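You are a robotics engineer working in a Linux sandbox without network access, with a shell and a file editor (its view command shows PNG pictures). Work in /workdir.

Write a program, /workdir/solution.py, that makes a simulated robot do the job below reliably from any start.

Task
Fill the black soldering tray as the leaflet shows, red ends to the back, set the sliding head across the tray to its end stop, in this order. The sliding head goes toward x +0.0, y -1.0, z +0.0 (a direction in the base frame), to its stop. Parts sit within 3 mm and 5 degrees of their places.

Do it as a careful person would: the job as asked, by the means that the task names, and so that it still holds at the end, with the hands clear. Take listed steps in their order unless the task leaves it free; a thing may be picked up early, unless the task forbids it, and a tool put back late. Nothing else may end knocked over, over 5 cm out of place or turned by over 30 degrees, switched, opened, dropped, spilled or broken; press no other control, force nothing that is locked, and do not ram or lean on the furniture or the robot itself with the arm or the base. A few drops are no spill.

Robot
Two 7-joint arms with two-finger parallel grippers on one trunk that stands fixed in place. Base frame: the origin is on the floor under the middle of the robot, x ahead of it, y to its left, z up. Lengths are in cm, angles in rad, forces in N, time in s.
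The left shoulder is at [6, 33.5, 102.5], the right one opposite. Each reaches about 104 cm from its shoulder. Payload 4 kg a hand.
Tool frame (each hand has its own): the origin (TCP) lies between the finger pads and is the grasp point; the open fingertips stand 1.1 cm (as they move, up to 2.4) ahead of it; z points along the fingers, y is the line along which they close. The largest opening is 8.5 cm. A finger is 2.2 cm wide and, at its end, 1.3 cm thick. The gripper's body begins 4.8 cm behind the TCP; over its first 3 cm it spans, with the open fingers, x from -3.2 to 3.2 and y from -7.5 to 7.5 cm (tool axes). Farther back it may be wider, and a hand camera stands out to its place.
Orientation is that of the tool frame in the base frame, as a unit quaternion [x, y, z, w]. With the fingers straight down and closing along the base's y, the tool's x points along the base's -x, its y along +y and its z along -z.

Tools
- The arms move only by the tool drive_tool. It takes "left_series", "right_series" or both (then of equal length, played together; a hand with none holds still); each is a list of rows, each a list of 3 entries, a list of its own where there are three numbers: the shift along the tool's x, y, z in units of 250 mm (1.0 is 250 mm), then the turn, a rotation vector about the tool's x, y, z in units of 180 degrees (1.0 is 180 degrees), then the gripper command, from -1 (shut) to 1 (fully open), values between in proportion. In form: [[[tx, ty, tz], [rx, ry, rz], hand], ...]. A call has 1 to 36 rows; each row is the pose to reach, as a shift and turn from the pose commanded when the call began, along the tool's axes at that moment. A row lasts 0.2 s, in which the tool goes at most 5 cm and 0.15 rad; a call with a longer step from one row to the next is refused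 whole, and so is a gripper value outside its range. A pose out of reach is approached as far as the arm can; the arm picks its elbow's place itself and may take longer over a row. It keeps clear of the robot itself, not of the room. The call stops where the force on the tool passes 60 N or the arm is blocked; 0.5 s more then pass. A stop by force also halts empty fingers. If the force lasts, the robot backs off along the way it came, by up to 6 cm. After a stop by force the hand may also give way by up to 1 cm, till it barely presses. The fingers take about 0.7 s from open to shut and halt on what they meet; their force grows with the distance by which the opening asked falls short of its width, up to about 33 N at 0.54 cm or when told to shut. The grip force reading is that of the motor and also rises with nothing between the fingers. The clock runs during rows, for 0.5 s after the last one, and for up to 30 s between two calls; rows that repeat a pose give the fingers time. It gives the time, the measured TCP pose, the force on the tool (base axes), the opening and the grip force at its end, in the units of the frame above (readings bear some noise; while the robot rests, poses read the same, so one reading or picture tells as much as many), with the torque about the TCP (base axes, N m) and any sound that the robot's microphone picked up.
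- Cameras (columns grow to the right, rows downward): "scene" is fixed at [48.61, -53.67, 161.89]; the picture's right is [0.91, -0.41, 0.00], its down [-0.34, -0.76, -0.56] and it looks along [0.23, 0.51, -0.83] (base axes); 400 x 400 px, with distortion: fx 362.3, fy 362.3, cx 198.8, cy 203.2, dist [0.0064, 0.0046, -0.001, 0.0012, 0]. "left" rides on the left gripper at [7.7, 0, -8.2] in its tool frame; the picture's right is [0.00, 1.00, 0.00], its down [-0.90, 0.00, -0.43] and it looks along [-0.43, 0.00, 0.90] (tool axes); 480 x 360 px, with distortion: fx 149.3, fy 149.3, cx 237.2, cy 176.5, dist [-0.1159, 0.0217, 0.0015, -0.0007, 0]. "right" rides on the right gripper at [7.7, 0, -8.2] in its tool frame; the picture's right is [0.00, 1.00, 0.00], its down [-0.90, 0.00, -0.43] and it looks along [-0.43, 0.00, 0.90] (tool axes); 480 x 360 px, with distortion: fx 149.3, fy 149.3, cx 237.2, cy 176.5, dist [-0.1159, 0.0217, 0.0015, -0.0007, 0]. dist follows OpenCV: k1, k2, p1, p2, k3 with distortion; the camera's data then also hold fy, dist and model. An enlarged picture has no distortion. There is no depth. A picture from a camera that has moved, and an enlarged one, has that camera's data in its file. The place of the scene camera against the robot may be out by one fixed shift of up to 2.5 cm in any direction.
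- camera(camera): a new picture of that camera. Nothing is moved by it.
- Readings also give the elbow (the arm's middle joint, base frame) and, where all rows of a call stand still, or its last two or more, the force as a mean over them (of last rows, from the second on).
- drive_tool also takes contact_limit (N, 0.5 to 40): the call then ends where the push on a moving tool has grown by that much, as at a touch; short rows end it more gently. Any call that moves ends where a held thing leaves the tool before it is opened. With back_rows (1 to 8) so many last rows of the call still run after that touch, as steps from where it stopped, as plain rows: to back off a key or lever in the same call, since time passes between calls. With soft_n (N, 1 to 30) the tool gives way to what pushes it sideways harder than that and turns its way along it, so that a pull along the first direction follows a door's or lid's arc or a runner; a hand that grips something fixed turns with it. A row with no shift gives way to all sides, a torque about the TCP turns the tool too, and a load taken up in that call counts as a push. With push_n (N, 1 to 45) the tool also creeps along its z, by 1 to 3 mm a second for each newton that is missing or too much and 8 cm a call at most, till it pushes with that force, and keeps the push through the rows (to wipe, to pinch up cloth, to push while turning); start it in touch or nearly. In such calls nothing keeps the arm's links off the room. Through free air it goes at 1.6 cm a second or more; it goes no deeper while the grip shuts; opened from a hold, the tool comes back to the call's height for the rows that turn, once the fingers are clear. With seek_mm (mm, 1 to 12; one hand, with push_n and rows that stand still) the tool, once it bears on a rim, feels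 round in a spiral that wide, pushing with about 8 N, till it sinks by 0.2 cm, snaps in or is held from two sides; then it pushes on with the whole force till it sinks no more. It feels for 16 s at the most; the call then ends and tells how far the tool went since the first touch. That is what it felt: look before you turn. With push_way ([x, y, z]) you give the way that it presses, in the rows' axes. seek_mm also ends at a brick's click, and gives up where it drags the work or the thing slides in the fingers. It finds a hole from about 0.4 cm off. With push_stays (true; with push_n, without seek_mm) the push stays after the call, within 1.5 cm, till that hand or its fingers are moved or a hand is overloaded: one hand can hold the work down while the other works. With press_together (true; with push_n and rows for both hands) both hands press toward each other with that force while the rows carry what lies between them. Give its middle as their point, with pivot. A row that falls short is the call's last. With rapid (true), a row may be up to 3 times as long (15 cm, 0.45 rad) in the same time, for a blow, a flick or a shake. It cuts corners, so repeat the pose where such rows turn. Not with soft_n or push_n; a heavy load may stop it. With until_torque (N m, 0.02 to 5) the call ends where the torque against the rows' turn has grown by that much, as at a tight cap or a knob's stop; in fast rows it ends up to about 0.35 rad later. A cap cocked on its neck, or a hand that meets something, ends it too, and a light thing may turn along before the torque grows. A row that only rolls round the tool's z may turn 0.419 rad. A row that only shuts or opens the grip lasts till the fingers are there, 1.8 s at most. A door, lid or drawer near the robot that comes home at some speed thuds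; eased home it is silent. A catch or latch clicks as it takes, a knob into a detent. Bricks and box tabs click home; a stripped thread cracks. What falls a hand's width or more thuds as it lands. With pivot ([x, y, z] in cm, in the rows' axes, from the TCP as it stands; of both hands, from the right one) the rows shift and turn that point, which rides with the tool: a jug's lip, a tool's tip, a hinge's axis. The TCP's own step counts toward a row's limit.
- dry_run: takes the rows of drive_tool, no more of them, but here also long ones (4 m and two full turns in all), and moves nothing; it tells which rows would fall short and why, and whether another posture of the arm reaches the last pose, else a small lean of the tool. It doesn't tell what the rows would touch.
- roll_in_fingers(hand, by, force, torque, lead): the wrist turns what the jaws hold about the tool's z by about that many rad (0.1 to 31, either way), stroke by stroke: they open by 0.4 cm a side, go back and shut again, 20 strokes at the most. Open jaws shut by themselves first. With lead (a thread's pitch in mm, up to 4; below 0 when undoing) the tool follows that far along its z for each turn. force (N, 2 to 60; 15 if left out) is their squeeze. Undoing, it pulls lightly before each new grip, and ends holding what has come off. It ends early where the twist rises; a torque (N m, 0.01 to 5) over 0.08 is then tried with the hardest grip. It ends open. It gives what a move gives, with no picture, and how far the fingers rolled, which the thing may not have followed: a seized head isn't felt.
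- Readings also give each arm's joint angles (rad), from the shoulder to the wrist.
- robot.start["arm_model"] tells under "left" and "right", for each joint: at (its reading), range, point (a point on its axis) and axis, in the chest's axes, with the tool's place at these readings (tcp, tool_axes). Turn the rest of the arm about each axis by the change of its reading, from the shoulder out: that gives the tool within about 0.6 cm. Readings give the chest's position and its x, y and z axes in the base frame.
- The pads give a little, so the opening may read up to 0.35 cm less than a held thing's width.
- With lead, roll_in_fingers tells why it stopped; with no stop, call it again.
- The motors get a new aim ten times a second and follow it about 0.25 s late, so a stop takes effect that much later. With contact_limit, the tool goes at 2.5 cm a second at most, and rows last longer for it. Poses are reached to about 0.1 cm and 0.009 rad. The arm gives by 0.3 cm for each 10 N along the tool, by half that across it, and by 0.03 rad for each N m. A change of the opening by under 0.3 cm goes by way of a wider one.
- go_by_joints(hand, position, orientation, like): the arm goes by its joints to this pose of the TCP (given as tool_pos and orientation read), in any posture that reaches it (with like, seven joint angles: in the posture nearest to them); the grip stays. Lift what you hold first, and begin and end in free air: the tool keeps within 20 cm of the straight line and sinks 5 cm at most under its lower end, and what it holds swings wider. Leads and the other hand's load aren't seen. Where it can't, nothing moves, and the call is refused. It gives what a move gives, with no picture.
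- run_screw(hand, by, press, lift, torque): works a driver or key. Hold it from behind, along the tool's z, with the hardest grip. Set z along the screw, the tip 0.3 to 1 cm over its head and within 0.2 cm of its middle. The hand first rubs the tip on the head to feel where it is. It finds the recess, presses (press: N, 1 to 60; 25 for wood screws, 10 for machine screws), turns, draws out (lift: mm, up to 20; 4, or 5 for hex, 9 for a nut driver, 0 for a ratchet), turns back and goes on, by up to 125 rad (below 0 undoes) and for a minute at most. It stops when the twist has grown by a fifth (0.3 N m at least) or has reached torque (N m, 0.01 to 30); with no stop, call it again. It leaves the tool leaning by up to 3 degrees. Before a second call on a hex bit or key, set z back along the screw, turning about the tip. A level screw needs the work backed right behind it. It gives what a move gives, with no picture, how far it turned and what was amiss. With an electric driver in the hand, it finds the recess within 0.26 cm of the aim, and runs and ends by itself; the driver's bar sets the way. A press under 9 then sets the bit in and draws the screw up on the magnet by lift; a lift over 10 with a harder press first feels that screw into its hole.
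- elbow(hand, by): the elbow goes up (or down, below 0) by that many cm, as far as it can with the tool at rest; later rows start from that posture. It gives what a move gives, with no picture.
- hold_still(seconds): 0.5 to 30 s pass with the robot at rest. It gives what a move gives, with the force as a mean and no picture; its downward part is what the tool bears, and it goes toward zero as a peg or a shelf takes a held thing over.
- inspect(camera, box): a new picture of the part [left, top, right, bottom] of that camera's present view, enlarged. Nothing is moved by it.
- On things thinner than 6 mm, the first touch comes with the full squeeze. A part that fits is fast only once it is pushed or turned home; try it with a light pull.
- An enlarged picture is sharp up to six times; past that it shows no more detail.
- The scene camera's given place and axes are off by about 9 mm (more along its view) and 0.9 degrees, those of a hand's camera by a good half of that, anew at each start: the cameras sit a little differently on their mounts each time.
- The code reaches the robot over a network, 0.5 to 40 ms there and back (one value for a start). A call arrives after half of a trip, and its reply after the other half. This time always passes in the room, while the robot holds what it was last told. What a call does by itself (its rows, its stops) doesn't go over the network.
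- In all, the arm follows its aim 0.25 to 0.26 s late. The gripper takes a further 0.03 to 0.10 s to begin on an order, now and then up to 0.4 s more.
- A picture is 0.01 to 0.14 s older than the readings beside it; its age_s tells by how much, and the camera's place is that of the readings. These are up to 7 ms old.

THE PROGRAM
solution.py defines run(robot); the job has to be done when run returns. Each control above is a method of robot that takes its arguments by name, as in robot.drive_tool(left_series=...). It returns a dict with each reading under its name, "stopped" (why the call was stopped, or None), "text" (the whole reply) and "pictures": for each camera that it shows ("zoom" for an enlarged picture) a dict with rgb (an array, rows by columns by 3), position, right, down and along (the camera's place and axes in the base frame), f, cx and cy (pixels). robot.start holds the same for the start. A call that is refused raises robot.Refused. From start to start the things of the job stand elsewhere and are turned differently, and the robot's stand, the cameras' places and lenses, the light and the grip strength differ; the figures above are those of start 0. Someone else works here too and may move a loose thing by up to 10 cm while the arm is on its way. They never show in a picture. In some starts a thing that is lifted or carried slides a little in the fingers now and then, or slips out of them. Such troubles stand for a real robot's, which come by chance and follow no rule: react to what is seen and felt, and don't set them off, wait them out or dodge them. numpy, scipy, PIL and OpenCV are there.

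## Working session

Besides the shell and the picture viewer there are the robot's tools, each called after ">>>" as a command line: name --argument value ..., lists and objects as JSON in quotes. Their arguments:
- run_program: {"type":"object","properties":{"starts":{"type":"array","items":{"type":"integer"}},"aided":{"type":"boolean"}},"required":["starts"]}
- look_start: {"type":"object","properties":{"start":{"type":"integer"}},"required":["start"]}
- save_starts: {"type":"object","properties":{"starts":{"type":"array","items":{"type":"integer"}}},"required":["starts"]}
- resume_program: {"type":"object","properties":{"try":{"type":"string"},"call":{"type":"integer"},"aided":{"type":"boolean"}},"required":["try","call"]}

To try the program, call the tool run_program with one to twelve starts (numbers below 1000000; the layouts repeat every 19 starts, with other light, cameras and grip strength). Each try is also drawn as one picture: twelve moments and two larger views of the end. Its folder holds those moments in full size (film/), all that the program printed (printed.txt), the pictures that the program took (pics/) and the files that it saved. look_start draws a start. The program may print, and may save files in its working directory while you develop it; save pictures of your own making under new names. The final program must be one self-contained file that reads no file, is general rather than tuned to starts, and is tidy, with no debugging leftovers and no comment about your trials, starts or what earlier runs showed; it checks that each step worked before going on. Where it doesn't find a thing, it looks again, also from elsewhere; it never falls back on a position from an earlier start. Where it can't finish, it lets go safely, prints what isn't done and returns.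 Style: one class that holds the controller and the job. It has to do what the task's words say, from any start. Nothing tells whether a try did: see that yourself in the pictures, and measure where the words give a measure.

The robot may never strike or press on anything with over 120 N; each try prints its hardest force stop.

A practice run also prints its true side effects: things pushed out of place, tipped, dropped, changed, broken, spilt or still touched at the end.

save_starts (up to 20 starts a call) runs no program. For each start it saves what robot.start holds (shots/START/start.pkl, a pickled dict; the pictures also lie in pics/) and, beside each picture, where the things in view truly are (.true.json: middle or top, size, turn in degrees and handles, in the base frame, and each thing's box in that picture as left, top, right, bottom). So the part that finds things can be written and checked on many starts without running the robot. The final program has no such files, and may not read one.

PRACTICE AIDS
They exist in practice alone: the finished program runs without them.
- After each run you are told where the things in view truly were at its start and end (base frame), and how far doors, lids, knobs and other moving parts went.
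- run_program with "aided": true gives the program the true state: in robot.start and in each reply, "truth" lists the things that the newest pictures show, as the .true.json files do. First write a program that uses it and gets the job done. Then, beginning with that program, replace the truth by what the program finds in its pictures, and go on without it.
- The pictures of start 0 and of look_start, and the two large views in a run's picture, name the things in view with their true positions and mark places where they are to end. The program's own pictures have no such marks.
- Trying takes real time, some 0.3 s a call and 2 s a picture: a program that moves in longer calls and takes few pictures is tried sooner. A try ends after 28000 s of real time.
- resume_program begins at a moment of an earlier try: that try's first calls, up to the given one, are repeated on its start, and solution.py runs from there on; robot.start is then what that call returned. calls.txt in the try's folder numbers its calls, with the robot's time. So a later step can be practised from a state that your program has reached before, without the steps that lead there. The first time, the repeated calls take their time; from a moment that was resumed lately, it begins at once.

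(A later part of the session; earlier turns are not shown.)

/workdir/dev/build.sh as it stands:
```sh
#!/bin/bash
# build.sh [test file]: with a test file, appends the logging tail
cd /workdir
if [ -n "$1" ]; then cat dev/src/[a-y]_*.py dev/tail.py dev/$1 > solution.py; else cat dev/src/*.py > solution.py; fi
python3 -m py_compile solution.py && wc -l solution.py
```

```bash
cd /workdir/dev; cat src/e_job.py; cat tail.py t_full.py lib.py mont.py
```

```text
    # ------------------------------------------------------------ finding loose parts

    def settled(self, view, model, pose):
        """A part's pose, made more exact by setting it on the surface that it is seen to lie on."""
        x, y, z = carry(inv(self.tray) @ pose, (0, 0, model.bounds[4]))
        levels = [PLATE] if -8 < x < 13.5 and abs(y) < 26 else [BENCH, RACK]
        level = min(levels, key=lambda level: abs(level - z))
        if abs(level - z) > .7 or abs(x) < 7.4 and abs(y) < 15:
            return pose
        place = on_level(view, pixels(view, pose[:3, 3]), pose[2, 3] + level - z)[0]
        pose = flat(place, np.degrees(np.arctan2(pose[1, 0], pose[0, 0])))
        return fit([view], model, pose, (.3, .3, .002, .001, .001, .1), (.12, .06))[0]

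    def notice(self, view, model):
        """Bring the list of loose parts of one kind up to date with a view."""
        found = [self.settled(view, model, pose)
                 for pose in find_parts(view, model, self.tray[2, 3] + np.array([BENCH, RACK, 0]))]
        self.loose = [part for part in self.loose if part.model is not model
                      or not (in_sight(view, carry(part.pose, skin(model.bounds, 1))).all()
                              or any(distance(part.pose, pose) < 1.4 for pose in found))]
        for pose in found:
            known = [self.tray @ slot.pose for slot in self.slots if slot.filled and slot.model is model]
            known += [part.pose for part in self.loose if part.model is model]
            if all(distance(pose, other) > 1.2 for other in known) and carry(inv(self.tray), pose[:3, 3])[0] < 32:
                self.loose.append(Record(model=model, pose=pose))
        self.note("loose", model.name, [np.round([*p.pose[:3, 3], np.degrees(twist(p.pose)[5])], 1).tolist() for p in self.loose if p.model is model])

    def survey(self, model, near, variant=0):
        """Look over the bench, outward from a place, until all parts of one kind that are still wanted are known."""
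        wanted = sum(slot.model is model and not slot.filled for slot in self.slots)
        away = 28 + .42 * model.bounds[1]
        for spot in sorted(self.SPOTS, key=lambda spot: norm(np.subtract(spot, near))):
            if sum(part.model is model for part in self.loose) >= wanted:
                return
            self.use("left" if spot[1] > 0 else "right")
            point = carry(self.tray, (*spot, BENCH))
            poses = list(islice(self.viewpoints(point, away), 2 * variant + 1))
            if poses:
                self.travel(poses[-1])
                self.notice(self.look(point, away - 12.5), model)

    # ------------------------------------------------------------ choosing a part and a grasp

    def placing(self, hand, slot, hold, width):
        """The pose, in the tray's frame, in which a part that is held in some way can be set into a slot."""
        for turn in slot.model.turns:
            target = slot.pose @ flat(yaw=turn)
            tool = self.tray @ target @ inv(hold)
            if (reaches(hand, shifted(tool, self.ABOVE)) and self.room(tool, MACHINE, width) > 1
                    and self.room(tool, TRAY.boxes, width) > .08):
                return target
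        return None

    def leeway(self, tool, opening, part):
        """How far the open hand stays from everything but the part that it is after."""
        points = carry(tool, gripper_skin(opening))
        others = [(other.pose, other.model.boxes) for other in self.loose if other is not part]
        others += [(self.tray @ slot.pose, slot.model.boxes) for slot in self.slots if slot.filled]
        others = [other for other in others if distance(other[0], tool) < 7 + other[1].max()]
        return min(gap(carry(inv(pose), points), boxes) for pose, boxes in [(self.tray, FIXTURES), *others])

    def way_out(self, hand, tool, opening, part):
        """The roomiest straight way from a grasp up into the open, and the room along it."""
        back, aside = -tool[:3, 2], np.array([0, SIDE[hand], 0])
        ways = [4.2 * unit(way) for way in (np.array([0, 0, 1]), back, back + (.4, 0, 0), back + .4 * aside)]
        rooms = [min(.9, *(self.leeway(shifted(tool, way * share), opening, part) for share in (.15, .3, .5, .75, 1)))
                 if reaches(hand, shifted(tool, way)) else -9 for way in ways]
        return ways[np.argmax(rooms)], max(rooms)

    def plan(self, slot, parts, hands=HANDS):
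        """The best part for a slot, and the hand and grasp with which to take it."""
        best = Record(cost=25, part=None)
        for part, hand in product(parts, hands):
            middle = carry(inv(self.tray), part.pose[:3, 3])
            base = (norm(middle - slot.pose[:3, 3]) / 25 + .5 * (hand != self.hand)
                    + max(0, -SIDE[hand] * middle[1]) / 10 + max(0, -SIDE[hand] * slot.pose[1, 3]) / 10)
            for grasp in part.model.grasps:
                cost, tool = base + grasp.cost, part.pose @ grasp.tool
                if cost > best.cost:
                    break
                if not reaches(hand, tool):
                    continue
                room = self.leeway(tool, grasp.opening, part)
                cost += sum(5 for other in self.failed if distance(tool, other) < 2.5 and angle(tool, other) < 12)
                if cost + crowding(room) < best.cost:
                    cost += 3 * (self.placing(hand, slot, pinched(inv(grasp.tool)), grasp.width) is None)
                if cost + crowding(room) < best.cost:
                    way, room_out = self.way_out(hand, tool, grasp.opening, part)
                    cost += crowding(min(room, room_out))
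                    if cost < best.cost:
                        best = Record(cost=cost, part=part, hand=hand, grasp=grasp, way=way, room=min(room, room_out))
        return best if best.part else None

    # ------------------------------------------------------------ picking up

    def sight(self, part):
        """A part's pose as seen from close by, or None if it is no longer there."""
        model, view = part.model, self.look(part.pose[:3, 3], 3.5 + .8 * part.model.bounds[1])
        turns = np.arange(-2, 3) * 5 / model.bounds[1]
        pose, _ = sweep(view, model, [shifted(part.pose, (0, 0, z)) @ flat(yaw=turn) for turn in turns
                                      for z in (0, -.7, .7)], 1.2, .1)
        pose, quality = fit([view], model, pose, (.5, .5, .5, .01, .01, .2), (.25, .12, .06))
        self.note("sight", quality, shows_key([view], model, pose), twist(inv(part.pose) @ pose))
        return self.settled(view, model, pose) if quality > .45 and shows_key([view], model, pose) else None

    def pick(self, slot, plan):
        part, grasp = plan.part, plan.grasp
        self.note("plan", plan.hand, part.model.name, part.pose[:3, 3], "cost", plan.cost, "room", plan.room, "att", np.degrees(attitude(plan.hand, part.pose @ grasp.tool)), grasp.width, grasp.opening, plan.way)
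        self.use(plan.hand)
        self.asked[self.hand] = grasp.opening
        self.failed.append(part.pose @ grasp.tool)
        self.sought = part.pose
        self.travel(shifted(part.pose @ grasp.tool, plan.way))
        pose = self.sight(part)
        if pose is None:
            self.loose = [other for other in self.loose if other is not part]
            raise Mishap(f"a {part.model.name} is not where it was")
        moved, part.pose = distance(pose, part.pose), pose
        if moved > .6:
            self.failed.pop()
            return
        tool = pose @ grasp.tool
        self.move(shifted(tool, plan.way))
        if self.feel(tool, .25 if plan.room > .6 else .12, 4) < .75:
            self.set_opening(0)
        self.loose = [other for other in self.loose if other is not part]
        if self.asked[self.hand] == 0 and abs(self.opening() - grasp.width + .1) < .35:
            self.held = Record(model=part.model, width=grasp.width, hold=pinched(inv(self.here()) @ pose))
            self.failed.pop()
        else:
            self.set_opening(grasp.opening)
        self.move(shifted(tool, plan.way), 1.0)
        if not self.held:
            raise Mishap(f"a {part.model.name} could not be gripped")

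    # ------------------------------------------------------------ setting down

    def look_at_slot(self, slot, pose):
        """A view of a part at or over its slot, and the tray's pose as that view shows it."""
        model = slot.model
        point = pose[:3, 3] + (0, 0, -1)
        if model is BAR:
            point = point + 6 * np.sign(self.here()[:3, 0] @ pose[:3, 0]) * pose[:3, 0]
        view = self.look(point, 4 + .55 * model.bounds[1])
        screens = [(pose, model.bounds[None])]
        screens += [(self.tray @ other.pose, other.model.bounds[None]) for other in self.slots if other.filled]
        tray, _ = sweep(view, TRAY, [self.tray], .4, .08, screens)
        tray, quality = fit([view], TRAY, tray, (.3, .3, .2, .0005, .0005, .02), (.15, .1, .06), screens)
        self.note("local tray", quality, twist(inv(self.tray) @ tray))
        return view, tray if quality > .4 else self.tray

    def check_hold(self, view):
        """Measure how the part sits in the fingers."""
        model, expected = self.held.model, view.tool @ self.held.hold
        pose, _ = sweep(view, model, [expected], .4, .08)
        pose, quality = fit([view], model, pose, (.3, .1, .05, .003, .02, .02), (.15, .1, .06))
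        self.note("hold", quality, twist(inv(expected) @ pose), twist(inv(view.tool) @ pose)[:3])
        if quality > .45:
            self.held.hold = inv(view.tool) @ pose

    def let_go(self):
        width, self.held = self.held.width, None
        self.set_opening(width + .6)
        self.move(shifted(self.here(), (0, 0, 3.5)), 1.0)

    def insert(self, slot):
        """Line the held part up over its slot and lower it in; tells whether it went in."""
        tray, tries = self.tray, 0
        for _ in range(8):
            target = self.placing(self.hand, slot, self.held.hold, self.held.width)
            if target is None or tries == 4:
                break
            hover = shifted(tray @ target @ inv(self.held.hold), self.HOVER)
            if distance(self.here(), hover) > 3:
                self.travel(shifted(hover, np.subtract(self.ABOVE, self.HOVER)))
            self.move(hover, 1.0)
            view, tray = self.look_at_slot(slot, self.here() @ self.held.hold)
            self.check_hold(view)
            tool = tray @ target @ inv(self.held.hold)
            if distance(shifted(tool, self.HOVER), hover) > .4 or angle(tool, hover) > 1.5:
                continue
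            self.move(shifted(tool, self.HOVER))
            left = self.feel(shifted(tool, (0, 0, -.1)), .1, 5)
            self.note("insert", slot.model.name, "left", left)
            if left < .38:
                self.let_go()
                return True
            tries += 1
            self.move(shifted(self.here(), self.HOVER), 1.0)
        return False

    def put_aside(self):
        """Set the held part down on a free spot of the bench, to take it afresh."""
        model, side = self.held.model, SIDE[self.hand]
        for x, y, yaw in product((6, 0, 10, -5), (35, 31, 39), (0, 180, 90, -90)):
            pose = self.tray @ flat((x, side * y, BENCH - model.bounds[4]), yaw)
            tool, body = pose @ inv(self.held.hold), carry(pose, skin(model.bounds, 1))
            if (reaches(self.hand, shifted(tool, self.ABOVE)) and self.room(tool, MACHINE) > 1
                    and all(gap(carry(inv(part.pose), body), part.model.boxes) > 2.9 for part in self.loose)):
                break
        else:
            raise Mishap("there is no free spot on the bench")
        self.travel(shifted(tool, self.ABOVE))
        self.check_hold(self.look((self.here() @ self.held.hold)[:3, 3], 3 + .8 * model.bounds[1]))
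        tool = pose @ inv(self.held.hold)
        self.move(shifted(tool, (0, 0, 1.5)), 1.0)
        self.feel(shifted(tool, (0, 0, -.4)), .12, 3)
        self.let_go()
        self.loose.append(Record(model=model, pose=pose))

    def is_seated(self, slot):
        """Whether the hand's camera shows a part lying true in a slot."""
        view, tray = self.look_at_slot(slot, self.tray @ slot.pose)
        pose, _ = sweep(view, slot.model, [tray @ slot.pose], .4, .08)
        pose, quality = fit([view], slot.model, pose, (.3, .3, .1, .02, .02, .1), (.15, .1, .06))
        off = twist(inv(tray @ slot.pose) @ pose)
        self.note("seated", slot.model.name, quality, off)
        return quality > .45 and norm(off[:2]) < .22 and abs(off[2]) < .3 and norm(off[3:]) < np.radians(4.5)

    def fill(self, slot):
        """Get a part into a slot, starting over after any mishap."""
        model = slot.model
        self.sought = self.tray @ flat((*model.usual, 0))
        for attempt in range(10):
            try:
                if not self.held:
                    self.survey(model, carry(inv(self.tray), self.sought[:3, 3])[:2], attempt // 3)
                    plan = self.plan(slot, [part for part in self.loose if part.model is model])
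                    if plan is None:
                        self.loose = [part for part in self.loose if part.model is not model]
                        continue
                    self.pick(slot, plan)
                if self.held:
                    if self.insert(slot):
                        slot.filled = self.is_seated(slot)
                        self.sought = self.here()
                    else:
                        self.put_aside()
                if slot.filled:
                    return
            except Mishap as mishap:
                self.note("MISHAP", mishap)
                self.sought = self.here()
        raise Mishap(f"a {model.name} would not go into its place")

    # ------------------------------------------------------------ the head

    def slide_head(self):
        """Take the head by its handle and slide it along the rail to its stop."""
        self.use("left")
        grip = self.tray @ leaning((-.8, 23, 15.2), 0, 50)
        self.asked[self.hand] = 5.5
        self.travel(grip @ frame((0, 0, -7)))
        self.look(carry(self.tray, (0, 23, 15)), 6)
        self.feel(grip, .4, 5)
        self.set_opening(0)
        self.look(carry(self.tray, (0, 23, 15)), 6)
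        way = self.tray[:3, 1]
        left = self.feel(shifted(grip, -40 * way), .5, 25)
        self.note("slide", left)
        left = self.feel(shifted(grip, -42 * way), .1, 10)
        self.note("slide", left)
        self.set_opening(5.5)
        self.move(self.here() @ frame((0, 0, -10)))
        self.move(self.home_pose())

    def run(self):
        for self.hand in HANDS:
            self.untwist()
        for hand in HANDS[::-1]:
            self.use(hand)
            self.calibrate()
        for slot in self.slots:
            self.fill(slot)
        self.slide_head()

import pickle as _pickle
_log=open('log.txt','w',buffering=1)
def log(*a): print(*a,file=_log)
np.set_printoptions(suppress=True,precision=3,linewidth=190)
class Spy:
    def __init__(s,robot):
        s.robot=robot; s.start=robot.start; s.Refused=robot.Refused; s.n=0; s.truth=None; s.t=0
    def __getattr__(s,name):
        f=getattr(s.robot,name)
        def g(**k):
            try: r=f(**k)
            except s.Refused as e:
                log('REFUSED',name,e); raise
            s.n+=1; s.last=r; s.t=r.get('time',s.t)
            if r.get('truth') is not None: s.truth=r['truth']
            if name not in('inspect','camera'):
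                h='left' if 'left_series' in k or k.get('hand')=='left' else 'right'
                o={a:b for a,b in k.items() if 'series' not in a and a not in('hand','position','orientation','like')}
                if h+'_tool_pos' in r:
                    log(f"  [{s.n}] t={r['time']:.1f} {name[:5]} {h[0]} n={len(k.get(h+'_series',[]))} p={r[h+'_tool_pos']} F={r[h+'_ft_force']} w={r[h+'_gripper_width']} g={r[h+'_grasp_force']} q={np.round(r[h+'_joint angles'],1).tolist()} {o or ''} {(r['stopped'] or '')[:100]}")
                t=r['text']
                extra=[l for l in t.split('\n') if not any(l.startswith(p) for p in ('time','left_','right_','chest','left joints allow','right joints allow'))]
                if extra and any(x.strip() for x in extra) and 'changed by as much' not in t: log('     TEXT',' | '.join(extra)[:400])
            return r
        return g
class Dev(TrayJob):
    k=0
    def note(s,*a): log('#',*[round(float(x),3) if isinstance(x,(float,np.floating)) else x for x in a])
    def look(s,point,radius):
        v=super().look(point,radius); s.k+=1; v.k=s.k; hand=s.hand
        pic=s.robot.last['pictures']['zoom']
        import sys
        who=sys._getframe(1).f_code.co_name; who2=sys._getframe(2).f_code.co_name
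        _pickle.dump(dict(pic=pic,tool=v.tool,mount=s.mount[hand],opening=s.opening(),hand=hand,tray=s.tray,truth=s.robot.truth,who=who,who2=who2,point=point,filled=[x.filled for x in s.slots],hold=None if not s.held else (s.held.model.name,s.held.hold)),open(f'v{s.k:03d}.pkl','wb'))
        log(f'  [{s.robot.n}] look {s.k} {who} {hand} {np.round(point,1)} r={radius:.1f}')
        if s.robot.truth and who in('sight','look_at_slot','put_aside'):
            near=[t for t in s.robot.truth if 'yaw' in t and any(n in t['name'] for n in('solar','link','bar'))]
            if near:
                t=min(near,key=lambda t:norm(np.array(t['centre'])-point)); log('   truth',t['name'][-5:],t['centre'],t['yaw'],t['tilt'])
        return v
def run(robot):
    j=Dev(Spy(robot))
    try: j.run()
    except Mishap as e: print('NOT DONE',e); log('NOT DONE',e)
import glob,pickle,sys,os,time
exec(''.join(open(_f).read() for _f in sorted(glob.glob('/workdir/dev/src/[a-y]_*.py'))))
np.set_printoptions(suppress=True,precision=3,linewidth=170)
def load(f): return pickle.load(open(f,'rb'))
def show(f,im): cv2.imwrite(f,np.ascontiguousarray(im[:,:,::-1]) if im.ndim==3 else im)
def mkview(pic,tool,mount,opening,hand=None):
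    T=tool@mount
    return Record(rgb=pic['rgb'],hsv=cv2.cvtColor(cv2.GaussianBlur(pic['rgb'],(0,0),.7),cv2.COLOR_RGB2HSV),image=np.log(cv2.GaussianBlur(pic['rgb'].astype(np.float32),(0,0),.7)+20),focus=pic['f'],centre=np.array([pic['cx'],pic['cy']]),world=inv(T),eye=T[:3,3],tool=tool,screens=[(tool,gripper_boxes(opening))],opening=opening,hand=hand)
def oldview(f,mount=None):
    d=load(f); h=d['hand']; r=d['read']
    tool=frame(r[h+'_tool_pos'],Rotation.from_quat(r[h+'_orientation']).as_rotvec())
    return mkview(d['pic'],tool,MOUNT if mount is None else mount,r[h+'_gripper_width'],h)
def overlay(v,P,s=2,col=(255,0,255),im=None,r=20):
    if im is None: im=cv2.resize(v.rgb,None,fx=s,fy=s,interpolation=cv2.INTER_CUBIC)
    for u,w in (pixels(v,P)+.5)*s-.5:
        if abs(u)<5000 and abs(w)<5000: cv2.circle(im,(int(u*16),int(w*16)),r,col,-1,16,4)
    return im
def draw(v,model,T,s=2,col=(255,0,255),im=None,screens=()):
    e,n=shown_edges(v,model,T,screens); return overlay(v,carry(T,e[:,:3]),s,col,im)
def wire(v,T,boxes,s=2,col=(255,0,255),im=None):
    if im is None: im=cv2.resize(v.rgb,None,fx=s,fy=s,interpolation=cv2.INTER_CUBIC)
    for b in boxes:
        C=np.array(list(product(b[0:2],b[2:4],b[4:6]))); uv=(pixels(v,carry(T,C))+.5)*s-.5
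        for i in range(8):
            for k in (1,2,4):
                if not i&k and abs(uv[[i,i|k]]).max()<5000: cv2.line(im,tuple((uv[i]*16).astype(int)),tuple((uv[i|k]*16).astype(int)),col,1,16,4)
    return im
def tile(ims,cols):
    h=max(i.shape[0] for i in ims); w=max(i.shape[1] for i in ims)
    out=np.zeros((h*((len(ims)+cols-1)//cols),w*cols,3),np.uint8)
    for k,i in enumerate(ims): out[k//cols*h:k//cols*h+i.shape[0],k%cols*w:k%cols*w+i.shape[1]]=i
    return out
def yaw(T): return np.degrees(np.arctan2(T[1,0],T[0,0]))
def ortho(v,T,x0,x1,y0,y1,res=0.02,step=1):
    X,Y=np.meshgrid(np.arange(x1,x0,-res),np.arange(y1,y0,-res),indexing='ij')
    uv=pixels(v,carry(T,np.stack([X,Y,0*X],-1))).astype(np.float32)
    im=cv2.remap(v.rgb,uv[...,0],uv[...,1],cv2.INTER_CUBIC)
    xs=np.arange(np.floor(x1/step)*step,x0,-step); ys=np.arange(np.floor(y1/step)*step,y0,-step)
    for x in xs:
        r=int(round((x1-x)/res)); cv2.putText(im,f'{x:g}',(2,r+4),0,0.35,(255,0,255))
        for y in ys: cv2.circle(im,(int(round((y1-y)/res)),r),1,(255,0,255),-1)
    for y in ys: cv2.putText(im,f'{y:g}',(int(round((y1-y)/res))-6,12),0,0.35,(255,0,255))
    return im
def newview(f,mount=None):
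    d=load(f); v=mkview(d['pic'],d['tool'],d['mount'] if mount is None else mount,d['opening'],d['hand']); v.d=d; return v
import sys
from PIL import Image
out,cols,rot=sys.argv[1],int(sys.argv[2]),int(sys.argv[3])
ims=[Image.open(f).convert('RGB').rotate(rot) for f in sys.argv[4:]]
w=max(i.size[0] for i in ims);h=max(i.size[1] for i in ims)
rows=(len(ims)+cols-1)//cols
im=Image.new('RGB',(cols*w,rows*h))
for i,x in enumerate(ims): im.paste(x,((i%cols)*w,(i//cols)*h))
im.save(out)
```

View /workdir/start0/pics/000_scene.png

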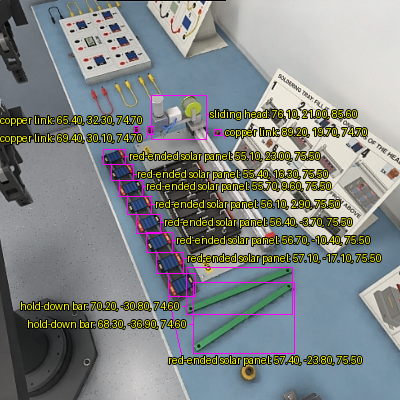

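```bash
cd /workdir; cat /tmp/w/c.py; ls runs/008_start2 runs/013_start0 shots | head -120
```

```text
exec(open('/workdir/dev/lib.py').read())
fs=sorted(glob.glob('runs/00[789]*/v*.pkl'))
FP=[]; MISS=[]; n=0
t0=time.time()
for f in fs:
    v=newview(f)
    if v.d['who']!='run': continue
    z=v.d['tray'][2,3]; v.screens.append((v.d['tray'],MACHINE))
    for m in (PANEL,LINK,BAR):
        tr=[t for t in v.d['truth'] if m.name+'' in t['name'] and 'board' not in t['name']]; got=set()
        for T in find_parts(v,m,np.array([BENCH,RACK,0])+z):
            d=[norm(T[:3,3]-t['centre']) for t in tr]
            if d and min(d)<1.6: got.add(int(np.argmin(d))); n+=1
            else: FP.append((m.name,f,T[:3,3]))
            if d and .7<min(d)<1.6: print('far',f,m.name,T[:3,3]-tr[np.argmin(d)]['centre'])
        for i,t in enumerate(tr):
            if i not in got and in_sight(v,carry(flat(t['centre'],t['yaw']),skin(m.bounds,1))).all(): MISS.append((f,t['name'],t['centre']))
print(time.time()-t0,n); print(FP); print(MISS)
runs/008_start2:
calls.txt
film
film.png
log.txt
pics
printed.txt
solution.py
v001.pkl
v002.pkl
v003.pkl
v004.pkl
v005.pkl
v006.pkl
v007.pkl
v008.pkl
v009.pkl
v010.pkl
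v011.pkl
v012.pkl
v013.pkl
v014.pkl
v015.pkl
v016.pkl
v017.pkl
v018.pkl
v019.pkl

runs/013_start0:
calls.txt
film
film.png
log.txt
pics
printed.txt
solution.py

shots:
0
1
10
11
12
13
14
15
16
17
18
2
3
4
5
6
7
8
9
```

```bash
cd /workdir; dev/build.sh t_full.py
```

```text
998 solution.py
```

>>> run_program --starts '[1]' --aided true

```text
start 1: the program ran to its end; ended at 684 s after 308 calls; force stops 0; side effects: none; picture: runs/014_start1/film.png
truly, at the start (base frame, cm): red-ended solar panel middle [57.5, 29.0, 75.5], turned 179.0 degrees; red-ended solar panel middle [57.5, 22.3, 75.5], turned -179.0 degrees; red-ended solar panel middle [57.4, 15.6, 75.5], turned 0.0 degrees; red-ended solar panel middle [57.3, 8.9, 75.5], turned 178.0 degrees; red-ended solar panel middle [57.3, 2.2, 75.5], turned -2.0 degrees; red-ended solar panel middle [57.2, -4.5, 75.5], turned 179.0 degrees; red-ended solar panel middle [57.1, -11.2, 75.5], turned 177.0 degrees; red-ended solar panel middle [57.0, -17.9, 75.5], turned -1.0 degrees; copper link middle [64.9, 31.8, 74.7], turned -13.0 degrees; copper link middle [68.4, 31.8, 74.7], turned -23.0 degrees; copper link middle [72.9, 33.5, 74.7], turned -14.0 degrees; copper link middle [88.3, 27.8, 74.7], turned -17.0 degrees; hold-down bar middle [72.2, -31.2, 74.6], turned -2.0 degrees; hold-down bar middle [70.7, -37.6, 74.6], turned -11.0 degrees; sliding head middle [76.1, 21.0, 85.6], slid to 0.0 (shut 0.0, open 41.0); long panel board middle [57.3, 5.6, 74.7], turned -91.0 degrees
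truly, at the end (base frame, cm): red-ended solar panel middle [67.4, -5.1, 76.1], turned -180.0 degrees; red-ended solar panel middle [67.3, -11.2, 76.1], turned -180.0 degrees; red-ended solar panel middle [73.7, -11.2, 76.1], turned -180.0 degrees; red-ended solar panel middle [73.6, 7.2, 76.1], turned -180.0 degrees; red-ended solar panel middle [73.6, 1.0, 76.1], turned 180.0 degrees; red-ended solar panel middle [73.7, -5.1, 76.1], turned -180.0 degrees; red-ended solar panel middle [76.5, -36.3, 74.7], turned 169.0 degrees; red-ended solar panel middle [61.1, -15.1, 74.7], turned -91.0 degrees; copper link middle [64.9, 31.8, 74.7], turned -13.0 degrees; copper link middle [68.4, 31.8, 74.7], turned -23.0 degrees; copper link middle [72.9, 33.5, 74.7], turned -14.0 degrees; copper link middle [88.3, 27.8, 74.7], turned -17.0 degrees; hold-down bar middle [72.2, -31.2, 74.6], turned -2.0 degrees; hold-down bar middle [70.7, -37.6, 74.6], turned -11.0 degrees; sliding head middle [76.1, 21.0, 85.6], slid to 0.0 (shut 0.0, open 41.0); new brush middle [62.5, -48.0, 76.3], turned -90.0 degrees
truly, parts that move: sliding head slides from 0 (shut) to 410 (open) mm: 0 at the start, 0 to 0 on the way, 0 at the end
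NOT DONE a panel would not go into its place
```

```bash
cd /workdir; wc runs/014_start1/log.txt; cut -c1-210 runs/014_start1/log.txt | sed -n 1,175p
```

```text
  752 10459 62294 runs/014_start1/log.txt
  [1] t=7.0 go_by l n=0 p=[46.01, 34.93, 104.98] F=[0.3, 0.5, 0.1] w=8.52 g=0.1 q=[-0.0, 0.1, 0.1, 1.8, -0.0, 1.1, 0.1]  
# off [0.006 0.07  0.021 0.002 0.004 0.   ] 2
  [2] t=14.6 go_by r n=0 p=[45.96, -34.99, 105.07] F=[0.5, 0.1, 0.9] w=8.52 g=0.0 q=[-0.0, 0.1, 0.0, 1.7, -0.0, 1.1, 0.1]  
# off [-0.027 -0.01  -0.076  0.002 -0.002  0.   ] 2
  [3] t=16.5 drive r n=7 p=[62.09, -38.03, 104.12] F=[-0.2, -0.5, 0.4] w=8.52 g=0.1 q=[-0.1, 0.3, 0.0, 1.6, -0.1, 0.7, 0.2]  
# off [ 0.136  0.03  -0.064 -0.002  0.     0.001] 3
  [4] look 1 find_fingertips right [ 62.2 -38.  103.7] r=5.5
# pads 0.929 [ 0.22  -0.303  0.596 -0.     0.    -0.005]
  [5] t=20.1 drive r n=12 p=[52.09, -8.25, 104.06] F=[0.1, -0.4, 0.0] w=8.52 g=0.1 q=[0.6, 0.3, 0.0, 1.6, 0.3, 0.9, -0.8]  
# off [ 0.107  0.25  -0.016  0.002 -0.001  0.   ] 4
  [6] look 2 find_tray right [70.  0. 76.] r=35.0
# tray 0.958 [70.438 -1.794 76.572 -0.003 -0.008  0.   ]
  [7] t=23.6 drive r n=8 p=[64.37, -4.77, 87.46] F=[-0.7, -0.1, -0.3] w=8.52 g=0.0 q=[0.5, 0.8, -0.0, 1.4, 0.3, 0.7, -0.7]  
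# off [-0.012  0.003  0.075  0.001  0.003 -0.004] 5
  [8] look 3 calibrate right [70.4 -1.8 76.6] r=15.0
# sighting 1.0 [70.577 -2.021 76.541  0.    -0.004 -0.001]
  [9] t=29.6 drive r n=25 p=[69.28, -3.73, 87.47] F=[0.8, -0.9, 0.5] w=8.52 g=0.2 q=[0.0, 1.1, -0.7, 0.8, 0.3, 1.2, 1.1]  
# off [-0.004 -0.075  0.106 -0.005 -0.001  0.002] 6
  [10] look 4 calibrate right [70.4 -1.8 76.6] r=15.0
# sighting 0.993 [70.477 -1.927 76.384  0.007 -0.     0.005]
  [11] t=34.7 drive r n=21 p=[64.27, -3.66, 87.52] F=[-0.8, -0.2, -0.6] w=8.52 g=0.1 q=[0.2, 1.1, -0.8, 0.7, 0.6, 1.6, 2.3]  
# off [ 0.101  0.09   0.021 -0.001 -0.001  0.002] 7
  [12] look 5 calibrate right [70.4 -1.8 76.6] r=15.0
# sighting 1.0 [70.411 -2.039 76.407 -0.001  0.005  0.003]
  [13] t=42.7 drive r n=35 p=[62.35, -7.59, 85.62] F=[0.3, -0.2, -0.2] w=8.52 g=0.1 q=[0.3, 0.7, -0.2, 1.8, 0.2, 0.2, -0.1]  
# off [ 0.11  -0.168 -0.044 -0.    -0.    -0.007] 8
  [14] look 6 calibrate right [70.4 -1.8 76.6] r=15.0
# sighting 0.935 [70.574 -1.961 76.505  0.005 -0.004 -0.002]
# calib right [ 0.009 -0.063  0.02  -0.006  0.     0.003 70.508 -2.031 76.444 -0.096] [0.021 0.02  0.045 0.015 0.028 0.093] 4 [-0.023  0.007 -0.009 -0.01 ]
  [15] t=46.5 drive r n=14 p=[45.91, -35.08, 105.17] F=[0.1, -0.1, 0.6] w=8.52 g=0.1 q=[-0.2, 0.1, -0.2, 1.7, 0.0, 1.1, 0.0]  
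# off [-0.059  0.08  -0.183  0.    -0.    -0.   ] 9
  [16] t=48.4 drive l n=7 p=[61.86, 37.99, 103.94] F=[0.3, -0.1, -0.6] w=8.52 g=0.0 q=[-0.1, 0.3, 0.1, 1.6, -0.1, 0.7, 0.2]  
# off [-0.152  0.01  -0.013 -0.    -0.002  0.002] 3
  [17] look 7 find_fingertips left [ 62.1  38.  103.6] r=5.5
# pads 0.929 [ 0.675  0.247  1.223  0.    -0.    -0.004]
  [18] t=52.4 drive l n=15 p=[64.51, 0.96, 87.56] F=[0.3, 0.0, 0.3] w=8.52 g=0.1 q=[0.7, 0.8, 0.2, 1.3, 0.1, 0.8, -0.6]  
# off [ 0.037  0.019 -0.11   0.001  0.001 -0.004] 4
  [19] look 8 calibrate left [70.5 -2.  76.4] r=15.0
# sighting 1.0 [70.602 -2.099 76.32  -0.002 -0.004 -0.   ]
  [20] t=58.5 drive l n=25 p=[69.57, 0.0, 87.39] F=[0.0, 0.0, -0.4] w=8.52 g=0.1 q=[0.2, 1.1, -0.5, 0.7, 0.1, 1.2, 1.2]  
# off [-0.047 -0.059  0.039 -0.     0.004 -0.006] 5
  [21] look 9 calibrate left [70.5 -2.  76.4] r=15.0
# sighting 0.993 [70.479 -2.034 76.354 -0.003 -0.006 -0.   ]
  [22] t=63.6 drive l n=21 p=[64.64, 0.05, 87.5] F=[-0.4, 0.4, -0.1] w=8.52 g=0.0 q=[0.4, 1.2, -0.6, 0.5, 0.4, 1.6, 2.3]  
# off [-0.134  0.048 -0.068  0.004 -0.     0.002] 6
  [23] look 10 calibrate left [70.5 -2.  76.4] r=15.0
# sighting 1.0 [70.363 -2.053 76.341  0.002  0.005  0.005]
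  [24] t=71.6 drive l n=35 p=[62.7, 4.2, 85.43] F=[-0.1, 0.3, -0.5] w=8.52 g=0.1 q=[0.4, 0.7, -0.0, 1.7, -0.0, 0.2, 0.1]  
# off [ 0.035 -0.279  0.036 -0.001  0.002  0.004] 7
  [25] look 11 calibrate left [70.5 -2.  76.4] r=15.0
# sighting 0.938 [70.528 -2.082 76.355 -0.006 -0.001  0.005]
# calib left [ 0.029 -0.043  0.011 -0.004 -0.002  0.003 70.485 -2.062 76.328 -0.054] [0.051 0.041 0.03  0.022 0.057 0.083] 4 [-0.018 -0.008 -0.    -0.011]
  [26] t=74.6 drive l n=10 p=[51.41, 5.99, 92.91] F=[0.2, 0.5, -0.7] w=8.52 g=0.0 q=[1.0, 0.5, 0.4, 1.7, -0.0, 0.7, -0.6]  
# off [ 0.044 -0.038 -0.08  -0.002  0.003 -0.002] 8
  [27] look 12 survey left [56.5  6.  73.9] r=16.7
# loose panel [[57.4, 22.3, 75.5, 1.0], [57.2, 9.0, 75.5, -1.7], [57.1, -4.4, 75.5, -0.5], [57.0, -11.0, 75.5, -2.6], [57.3, 15.6, 75.5, -179.7], [57.1, 2.3, 75.5, 178.2]]
  [28] t=76.9 drive l n=6 p=[65.44, 5.86, 92.75] F=[-0.2, -0.3, -0.2] w=8.52 g=0.1 q=[0.7, 0.7, 0.3, 1.3, -0.1, 0.9, -0.4]  
# off [ 0.018  0.078  0.081  0.004 -0.001 -0.001] 9
  [29] look 13 survey left [70.5  5.9 73.9] r=16.7
# loose panel [[57.4, 22.3, 75.5, 1.0], [57.2, 9.0, 75.5, -1.7], [57.1, -4.4, 75.5, -0.5], [57.0, -11.0, 75.5, -2.6], [57.3, 15.6, 75.5, -179.7], [57.1, 2.3, 75.5, 178.2]]
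  [30] t=80.4 drive l n=14 p=[46.06, 35.02, 104.83] F=[-0.2, 0.1, -0.1] w=8.52 g=0.2 q=[0.3, 0.1, 0.4, 1.8, -0.1, 1.1, 0.1]  
# off [ 0.03  -0.02   0.178 -0.002  0.002  0.004] 10
  [31] t=83.0 drive r n=10 p=[51.37, -11.91, 92.77] F=[-0.6, -0.1, -0.6] w=8.52 g=0.0 q=[0.4, 0.4, -0.2, 1.8, 0.4, 0.7, -0.9]  
# off [-0.025 -0.138  0.044 -0.004 -0.005 -0.003] 10
  [32] look 14 survey right [ 56.5 -12.   73.9] r=16.7
# loose panel [[57.4, 22.3, 75.5, 1.0], [57.2, 9.0, 75.5, -1.7], [57.3, 15.6, 75.5, -179.7], [57.3, -4.7, 75.5, -0.7], [57.2, -11.4, 75.5, -2.8], [57.4, 2.0, 75.5, 178.5], [57.1, -18.1, 75.5, 179.5]]
  [33] t=85.8 drive r n=10 p=[45.93, -34.87, 104.97] F=[0.5, 0.2, 0.1] w=8.52 g=0.1 q=[-0.2, 0.1, -0.2, 1.8, 0.0, 1.1, 0.0]  
# off [-0.074 -0.13   0.017  0.002  0.004  0.004] 10
  [34] t=87.8 drive l n=7 p=[51.07, 25.8, 92.95] F=[-0.4, -0.5, 0.0] w=8.52 g=0.0 q=[0.5, 0.3, 0.4, 2.0, -0.1, 0.5, -0.1]  
# off [-0.279  0.152 -0.24   0.004 -0.001  0.001] 10
  [35] look 15 survey left [56.5 26.  73.9] r=16.7
# loose panel [[57.3, -4.7, 75.5, -0.7], [57.2, -11.4, 75.5, -2.8], [57.4, 2.0, 75.5, 178.5], [57.1, -18.1, 75.5, 179.5], [57.8, 29.1, 75.5, -0.7], [57.7, 22.4, 75.5, 1.2], [57.6, 9.1, 75.5, -1.6], [57.7, 15.7,
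# plan left panel [57.578  9.086 75.478] cost 0.648 room 0.9 att [ -0.43  -14.992  -1.645] 3.6 4.8 [0.  0.  4.2]
  [36] t=91.2 drive l n=9 p=[57.09, 8.94, 81.34] F=[0.2, 0.3, -0.2] w=4.86 g=0.1 q=[0.7, 0.7, 0.3, 1.7, -0.2, 0.5, -0.3]  
# off [-0.017  0.16   0.109 -0.001 -0.005  0.001] 10
  [37] look 16 sight left [57.6  9.1 75.5] r=5.8
   truth panel [57.3, 8.9, 75.5] 178.0 0
# sight 0.9 True [-0.237 -0.097 -0.089 -0.     0.003  0.   ]
  [38] t=92.5 drive l n=2 p=[56.72, 8.89, 81.28] F=[-0.2, -0.2, -0.2] w=4.86 g=0.2 q=[0.7, 0.7, 0.3, 1.7, -0.2, 0.5, -0.3]  
# off [-0.176  0.127  0.129 -0.    -0.003  0.001] 10
  [39] t=96.5 drive l n=17 p=[56.91, 9.05, 77.29] F=[-0.1, 0.1, 1.0] w=4.86 g=0.1 q=[0.7, 0.8, 0.3, 1.7, -0.2, 0.4, -0.3] {'contact_limit': 4} 
# off [ 0.057 -0.038 -0.026 -0.    -0.005  0.001] 10
  [40] t=97.9 drive l n=1 p=[56.91, 9.05, 77.31] F=[-0.5, -0.5, 0.1] w=3.59 g=30.2 q=[0.7, 0.8, 0.3, 1.7, -0.2, 0.4, -0.3]  
# off [ 0.057 -0.034 -0.043 -0.    -0.005  0.001] 10
  [41] t=99.6 drive l n=6 p=[56.75, 9.04, 81.4] F=[0.1, 0.1, -1.0] w=3.59 g=30.0 q=[0.7, 0.7, 0.3, 1.7, -0.2, 0.5, -0.3]  
# off [-0.12  -0.023  0.019 -0.    -0.003  0.001] 10
  [42] t=101.6 drive l n=7 p=[73.27, 7.24, 82.26] F=[-0.4, -0.9, -0.1] w=3.59 g=30.6 q=[0.5, 1.0, 0.3, 1.0, -0.2, 0.9, -0.3]  
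# off [ 0.169 -0.004 -0.235 -0.     0.002  0.003] 10
  [43] t=102.7 drive l n=3 p=[73.21, 7.25, 80.28] F=[-0.2, 0.2, 0.3] w=3.59 g=30.0 q=[0.5, 1.0, 0.3, 1.0, -0.2, 0.9, -0.3]  
# off [ 0.038 -0.014  0.02  -0.     0.002  0.003] 10
  [44] look 17 look_at_slot left [73.7  7.2 77.5] r=5.6
   truth panel [73.6, 7.2, 78.6] 180.0 0
# local tray 0.871 [ 0.004  0.042  0.044 -0.     0.     0.005]
# hold 0.927 [-0.119  0.002 -0.085  0.    -0.011 -0.001] [-0.127 -0.002  1.898]
  [45] t=103.7 drive l n=2 p=[73.36, 7.44, 80.48] F=[-0.3, -0.5, 0.7] w=3.59 g=30.6 q=[0.5, 1.1, 0.3, 1.0, -0.2, 0.9, -0.3]  
# off [ 0.106 -0.151 -0.032  0.001 -0.001  0.001] 10
  [46] t=109.6 drive l n=27 p=[73.3, 7.31, 78.01] F=[-1.1, 0.3, 1.9] w=3.59 g=30.6 q=[0.5, 1.1, 0.3, 1.0, -0.2, 0.9, -0.3] {'contact_limit': 5} 
# off [ 0.079 -0.021 -0.173  0.002  0.003 -0.001] 10
# insert panel left 0.019
  [47] t=110.6 drive l n=1 p=[73.22, 7.08, 77.73] F=[-0.8, -1.7, -0.5] w=4.16 g=0.1 q=[0.5, 1.1, 0.3, 1.0, -0.2, 0.9, -0.3]  
# off [-0.077  0.211  0.095 -0.     0.    -0.001] 10
  [48] t=112.1 drive l n=5 p=[73.16, 7.34, 81.31] F=[1.0, 0.8, 0.4] w=4.21 g=0.1 q=[0.5, 1.0, 0.3, 1.0, -0.2, 0.9, -0.3]  
# off [-0.106 -0.071 -0.006  0.002  0.002 -0.001] 10
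  [49] look 18 look_at_slot left [73.7  7.2 75. ] r=5.6
   truth panel [73.6, 7.2, 76.1] -180.0 0
# local tray 0.919 [ 0.035  0.05   0.036 -0.     0.     0.002]
# seated panel 0.909 [-0.073 -0.06  -0.139  0.002 -0.001  0.001]
# plan left panel [57.371  2.048 75.478] cost 0.653 room 0.9 att [   0.397   14.995 -181.526] 3.6 4.8 [0.  0.  4.2]
  [50] t=120.5 drive l n=36 p=[58.21, 2.98, 81.86] F=[-0.4, 0.3, 0.7] w=4.76 g=0.1 q=[0.3, 1.1, -0.4, 0.9, 0.3, 1.4, 2.0]  
# off [-0.062  0.149  0.023  0.001 -0.001  0.   ] 10
  [51] t=123.4 drive l n=12 p=[57.88, 1.94, 81.37] F=[0.2, -0.7, 0.2] w=4.76 g=0.0 q=[0.3, 1.2, -0.5, 0.8, 0.4, 1.5, 2.5]  
# off [-0.037 -0.095  0.073  0.001 -0.001 -0.   ] 10
  [52] look 19 sight left [57.4  2.  75.5] r=5.8
   truth panel [57.3, 2.2, 75.5] -2.0 0
# sight 0.945 True [ 0.041 -0.214 -0.166 -0.     0.004 -0.003]
  [53] t=124.5 drive l n=2 p=[57.77, 2.29, 81.71] F=[-0.2, 0.7, -0.7] w=4.76 g=0.0 q=[0.3, 1.2, -0.5, 0.8, 0.4, 1.5, 2.5]  
# off [ 0.096  0.045 -0.244  0.002 -0.001 -0.002] 10
  [54] t=128.5 drive l n=17 p=[57.71, 2.18, 77.19] F=[-0.7, 0.2, 0.2] w=4.76 g=0.0 q=[0.3, 1.2, -0.5, 0.8, 0.4, 1.4, 2.5] {'contact_limit': 4} 
# off [ 0.068 -0.067  0.08   0.002 -0.001 -0.002] 10
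  [55] t=129.9 drive l n=1 p=[57.72, 2.2, 77.2] F=[0.2, 0.5, -1.4] w=3.59 g=30.6 q=[0.3, 1.2, -0.5, 0.8, 0.4, 1.4, 2.5]  
# off [ 0.055 -0.04   0.06   0.002 -0.001 -0.002] 10
  [56] t=131.6 drive l n=6 p=[57.84, 2.15, 81.57] F=[-1.5, -0.4, -0.1] w=3.59 g=30.9 q=[0.3, 1.2, -0.5, 0.8, 0.4, 1.5, 2.5]  
# off [-0.012 -0.093 -0.128  0.002 -0.001 -0.002] 10
  [57] t=139.6 drive l n=36 p=[60.1, 1.04, 84.8] F=[-0.4, -0.2, -0.3] w=3.59 g=30.3 q=[0.7, 0.8, 0.3, 1.3, -0.1, 0.8, -0.3]  
# off [ 0.141  0.053 -0.064  0.003 -0.001  0.003] 10
  [58] t=142.8 drive l n=13 p=[73.11, 0.98, 82.34] F=[0.4, 0.5, 0.3] w=3.59 g=30.8 q=[0.6, 1.1, 0.3, 0.8, -0.2, 1.0, -0.4]  
# off [ 0.04   0.056 -0.373  0.002 -0.001  0.001] 10
  [59] t=143.9 drive l n=3 p=[73.2, 1.07, 80.34] F=[0.0, 1.0, 0.4] w=3.59 g=30.5 q=[0.6, 1.1, 0.3, 0.8, -0.2, 1.0, -0.4]  
# off [ 0.049 -0.034 -0.06   0.002 -0.003  0.001] 10
  [60] look 20 look_at_slot left [73.7  1.  77.5] r=5.6
   truth panel [73.6, 1.0, 78.6] 180.0 0
# local tray 0.848 [ 0.054  0.094  0.053  0.    -0.     0.003]
# hold 0.909 [ 0.007  0.008 -0.079  0.    -0.011 -0.003] [-0.005 -0.008  1.904]
  [61] t=144.9 drive l n=2 p=[73.28, 1.07, 80.39] F=[-0.3, -0.1, -0.3] w=3.59 g=30.8 q=[0.6, 1.1, 0.3, 0.8, -0.2, 1.0, -0.4]  
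# off [ 0.047  0.057  0.029  0.001 -0.    -0.001] 10
  [62] t=150.3 drive l n=26 p=[73.31, 0.99, 78.29] F=[-1.1, 0.2, 0.4] w=3.59 g=30.7 q=[0.6, 1.1, 0.3, 0.8, -0.2, 1.0, -0.4] {'contact_limit': 5} stopped in row 24 (left hand): the force on the tool changed by a
# off [ 0.2    0.137 -0.448 -0.     0.004 -0.003] 1
# insert panel left 0.484
  [63] t=151.6 drive l n=4 p=[73.25, 1.19, 80.79] F=[0.0, 0.4, 0.4] w=3.59 g=30.8 q=[0.6, 1.1, 0.3, 0.8, -0.2, 1.0, -0.4]  
# off [-0.056 -0.2   -0.015 -0.    -0.008  0.002] 2
  [64] t=152.5 drive l n=2 p=[73.25, 1.19, 80.48] F=[-1.1, 0.2, 0.3] w=3.59 g=31.1 q=[0.6, 1.1, 0.3, 0.8, -0.2, 1.0, -0.4]  
# off [ 0.041 -0.063 -0.065 -0.    -0.004 -0.001] 3
  [65] look 21 look_at_slot left [73.7  1.2 77.6] r=5.6
   truth panel [73.8, 1.2, 78.8] -180.0 1
# local tray 0.85 [-0.042 -0.004 -0.045 -0.    -0.    -0.   ]
# hold 0.891 [-0.005 -0.003 -0.021  0.     0.007 -0.001] [-0.016 -0.005  1.923]
  [66] t=153.6 drive l n=2 p=[73.2, 0.98, 80.44] F=[0.0, -0.4, -0.2] w=3.59 g=30.3 q=[0.6, 1.1, 0.3, 0.8, -0.2, 1.0, -0.4]  
# off [ 0.095  0.045 -0.092 -0.003 -0.003  0.005] 4
  [67] t=159.3 drive l n=27 p=[73.12, 0.99, 78.35] F=[-1.6, 1.3, 0.2] w=3.59 g=30.7 q=[0.6, 1.1, 0.3, 0.8, -0.2, 1.0, -0.4] {'contact_limit': 5} stopped in row 26 (left hand): the force on the tool changed by a
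# off [ 0.148  0.035 -0.605 -0.    -0.001  0.001] 1
# insert panel left 0.623
  [68] t=160.6 drive l n=4 p=[73.15, 1.13, 80.91] F=[0.0, -0.1, 0.2] w=3.59 g=30.1 q=[0.6, 1.1, 0.3, 0.8, -0.2, 1.0, -0.4]  
# off [ 0.045 -0.14  -0.05  -0.     0.     0.002] 2
  [69] t=161.5 drive l n=2 p=[73.08, 1.1, 80.41] F=[0.7, 0.3, -0.6] w=3.59 g=30.7 q=[0.6, 1.1, 0.3, 0.8, -0.2, 1.0, -0.4]  
# off [-0.028 -0.075 -0.093 -0.001 -0.001  0.003] 3
  [70] look 22 look_at_slot left [73.6  1.1 77.5] r=5.6
   truth panel [73.7, 1.1, 78.6] 180.0 0
# local tray 0.781 [-0.026  0.022  0.055  0.     0.     0.004]
# hold 0.882 [-0.007 -0.001 -0.024  0.     0.005  0.001] [-0.029 -0.004  1.944]
  [71] t=162.6 drive l n=2 p=[73.08, 1.09, 80.48] F=[0.7, 0.1, -0.5] w=3.59 g=30.3 q=[0.6, 1.1, 0.3, 0.8, -0.2, 1.0, -0.4]  
# off [-0.043 -0.027 -0.044 -0.     0.004 -0.004] 4
  [72] t=168.3 drive l n=27 p=[73.33, 0.95, 78.25] F=[0.0, 0.4, 0.3] w=3.59 g=30.4 q=[0.6, 1.1, 0.3, 0.8, -0.2, 0.9, -0.4] {'contact_limit': 5} stopped in row 26 (left hand): the force on the tool changed by as
# off [ 0.294  0.114 -0.337 -0.002  0.004 -0.002] 1
# insert panel left 0.4
  [73] t=169.7 drive l n=4 p=[73.3, 1.03, 80.77] F=[0.2, 0.4, -0.4] w=3.59 g=30.7 q=[0.6, 1.1, 0.3, 0.8, -0.2, 1.0, -0.4]  
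# off [-0.023 -0.08  -0.027 -0.    -0.     0.002] 2
  [74] t=170.6 drive l n=2 p=[73.01, 1.19, 80.42] F=[0.3, -0.6, -0.6] w=3.59 g=30.3 q=[0.6, 1.1, 0.3, 0.8, -0.2, 1.0, -0.4]  
# off [-0.125 -0.128 -0.004  0.004  0.    -0.001] 3
  [75] look 23 look_at_slot left [73.6  1.1 77.6] r=5.6
   truth panel [73.5, 1.1, 78.7] -180.0 0
# local tray 0.856 [ 0.059  0.036  0.099 -0.    -0.    -0.001]
# hold 0.882 [-0.003  0.001 -0.009  0.     0.003 -0.   ] [-0.034 -0.005  1.952]
  [76] t=171.7 drive l n=2 p=[73.19, 1.0, 80.34] F=[1.0, 0.8, 0.4] w=3.59 g=30.5 q=[0.6, 1.1, 0.3, 0.8, -0.2, 1.0, -0.4]  
# off [-0.081  0.063  0.144  0.004 -0.005  0.005] 4
  [77] t=177.4 drive l n=26 p=[73.14, 1.01, 77.87] F=[1.2, 0.1, -0.1] w=3.59 g=30.3 q=[0.6, 1.1, 0.3, 0.8, -0.2, 0.9, -0.4] {'contact_limit': 5} 
```

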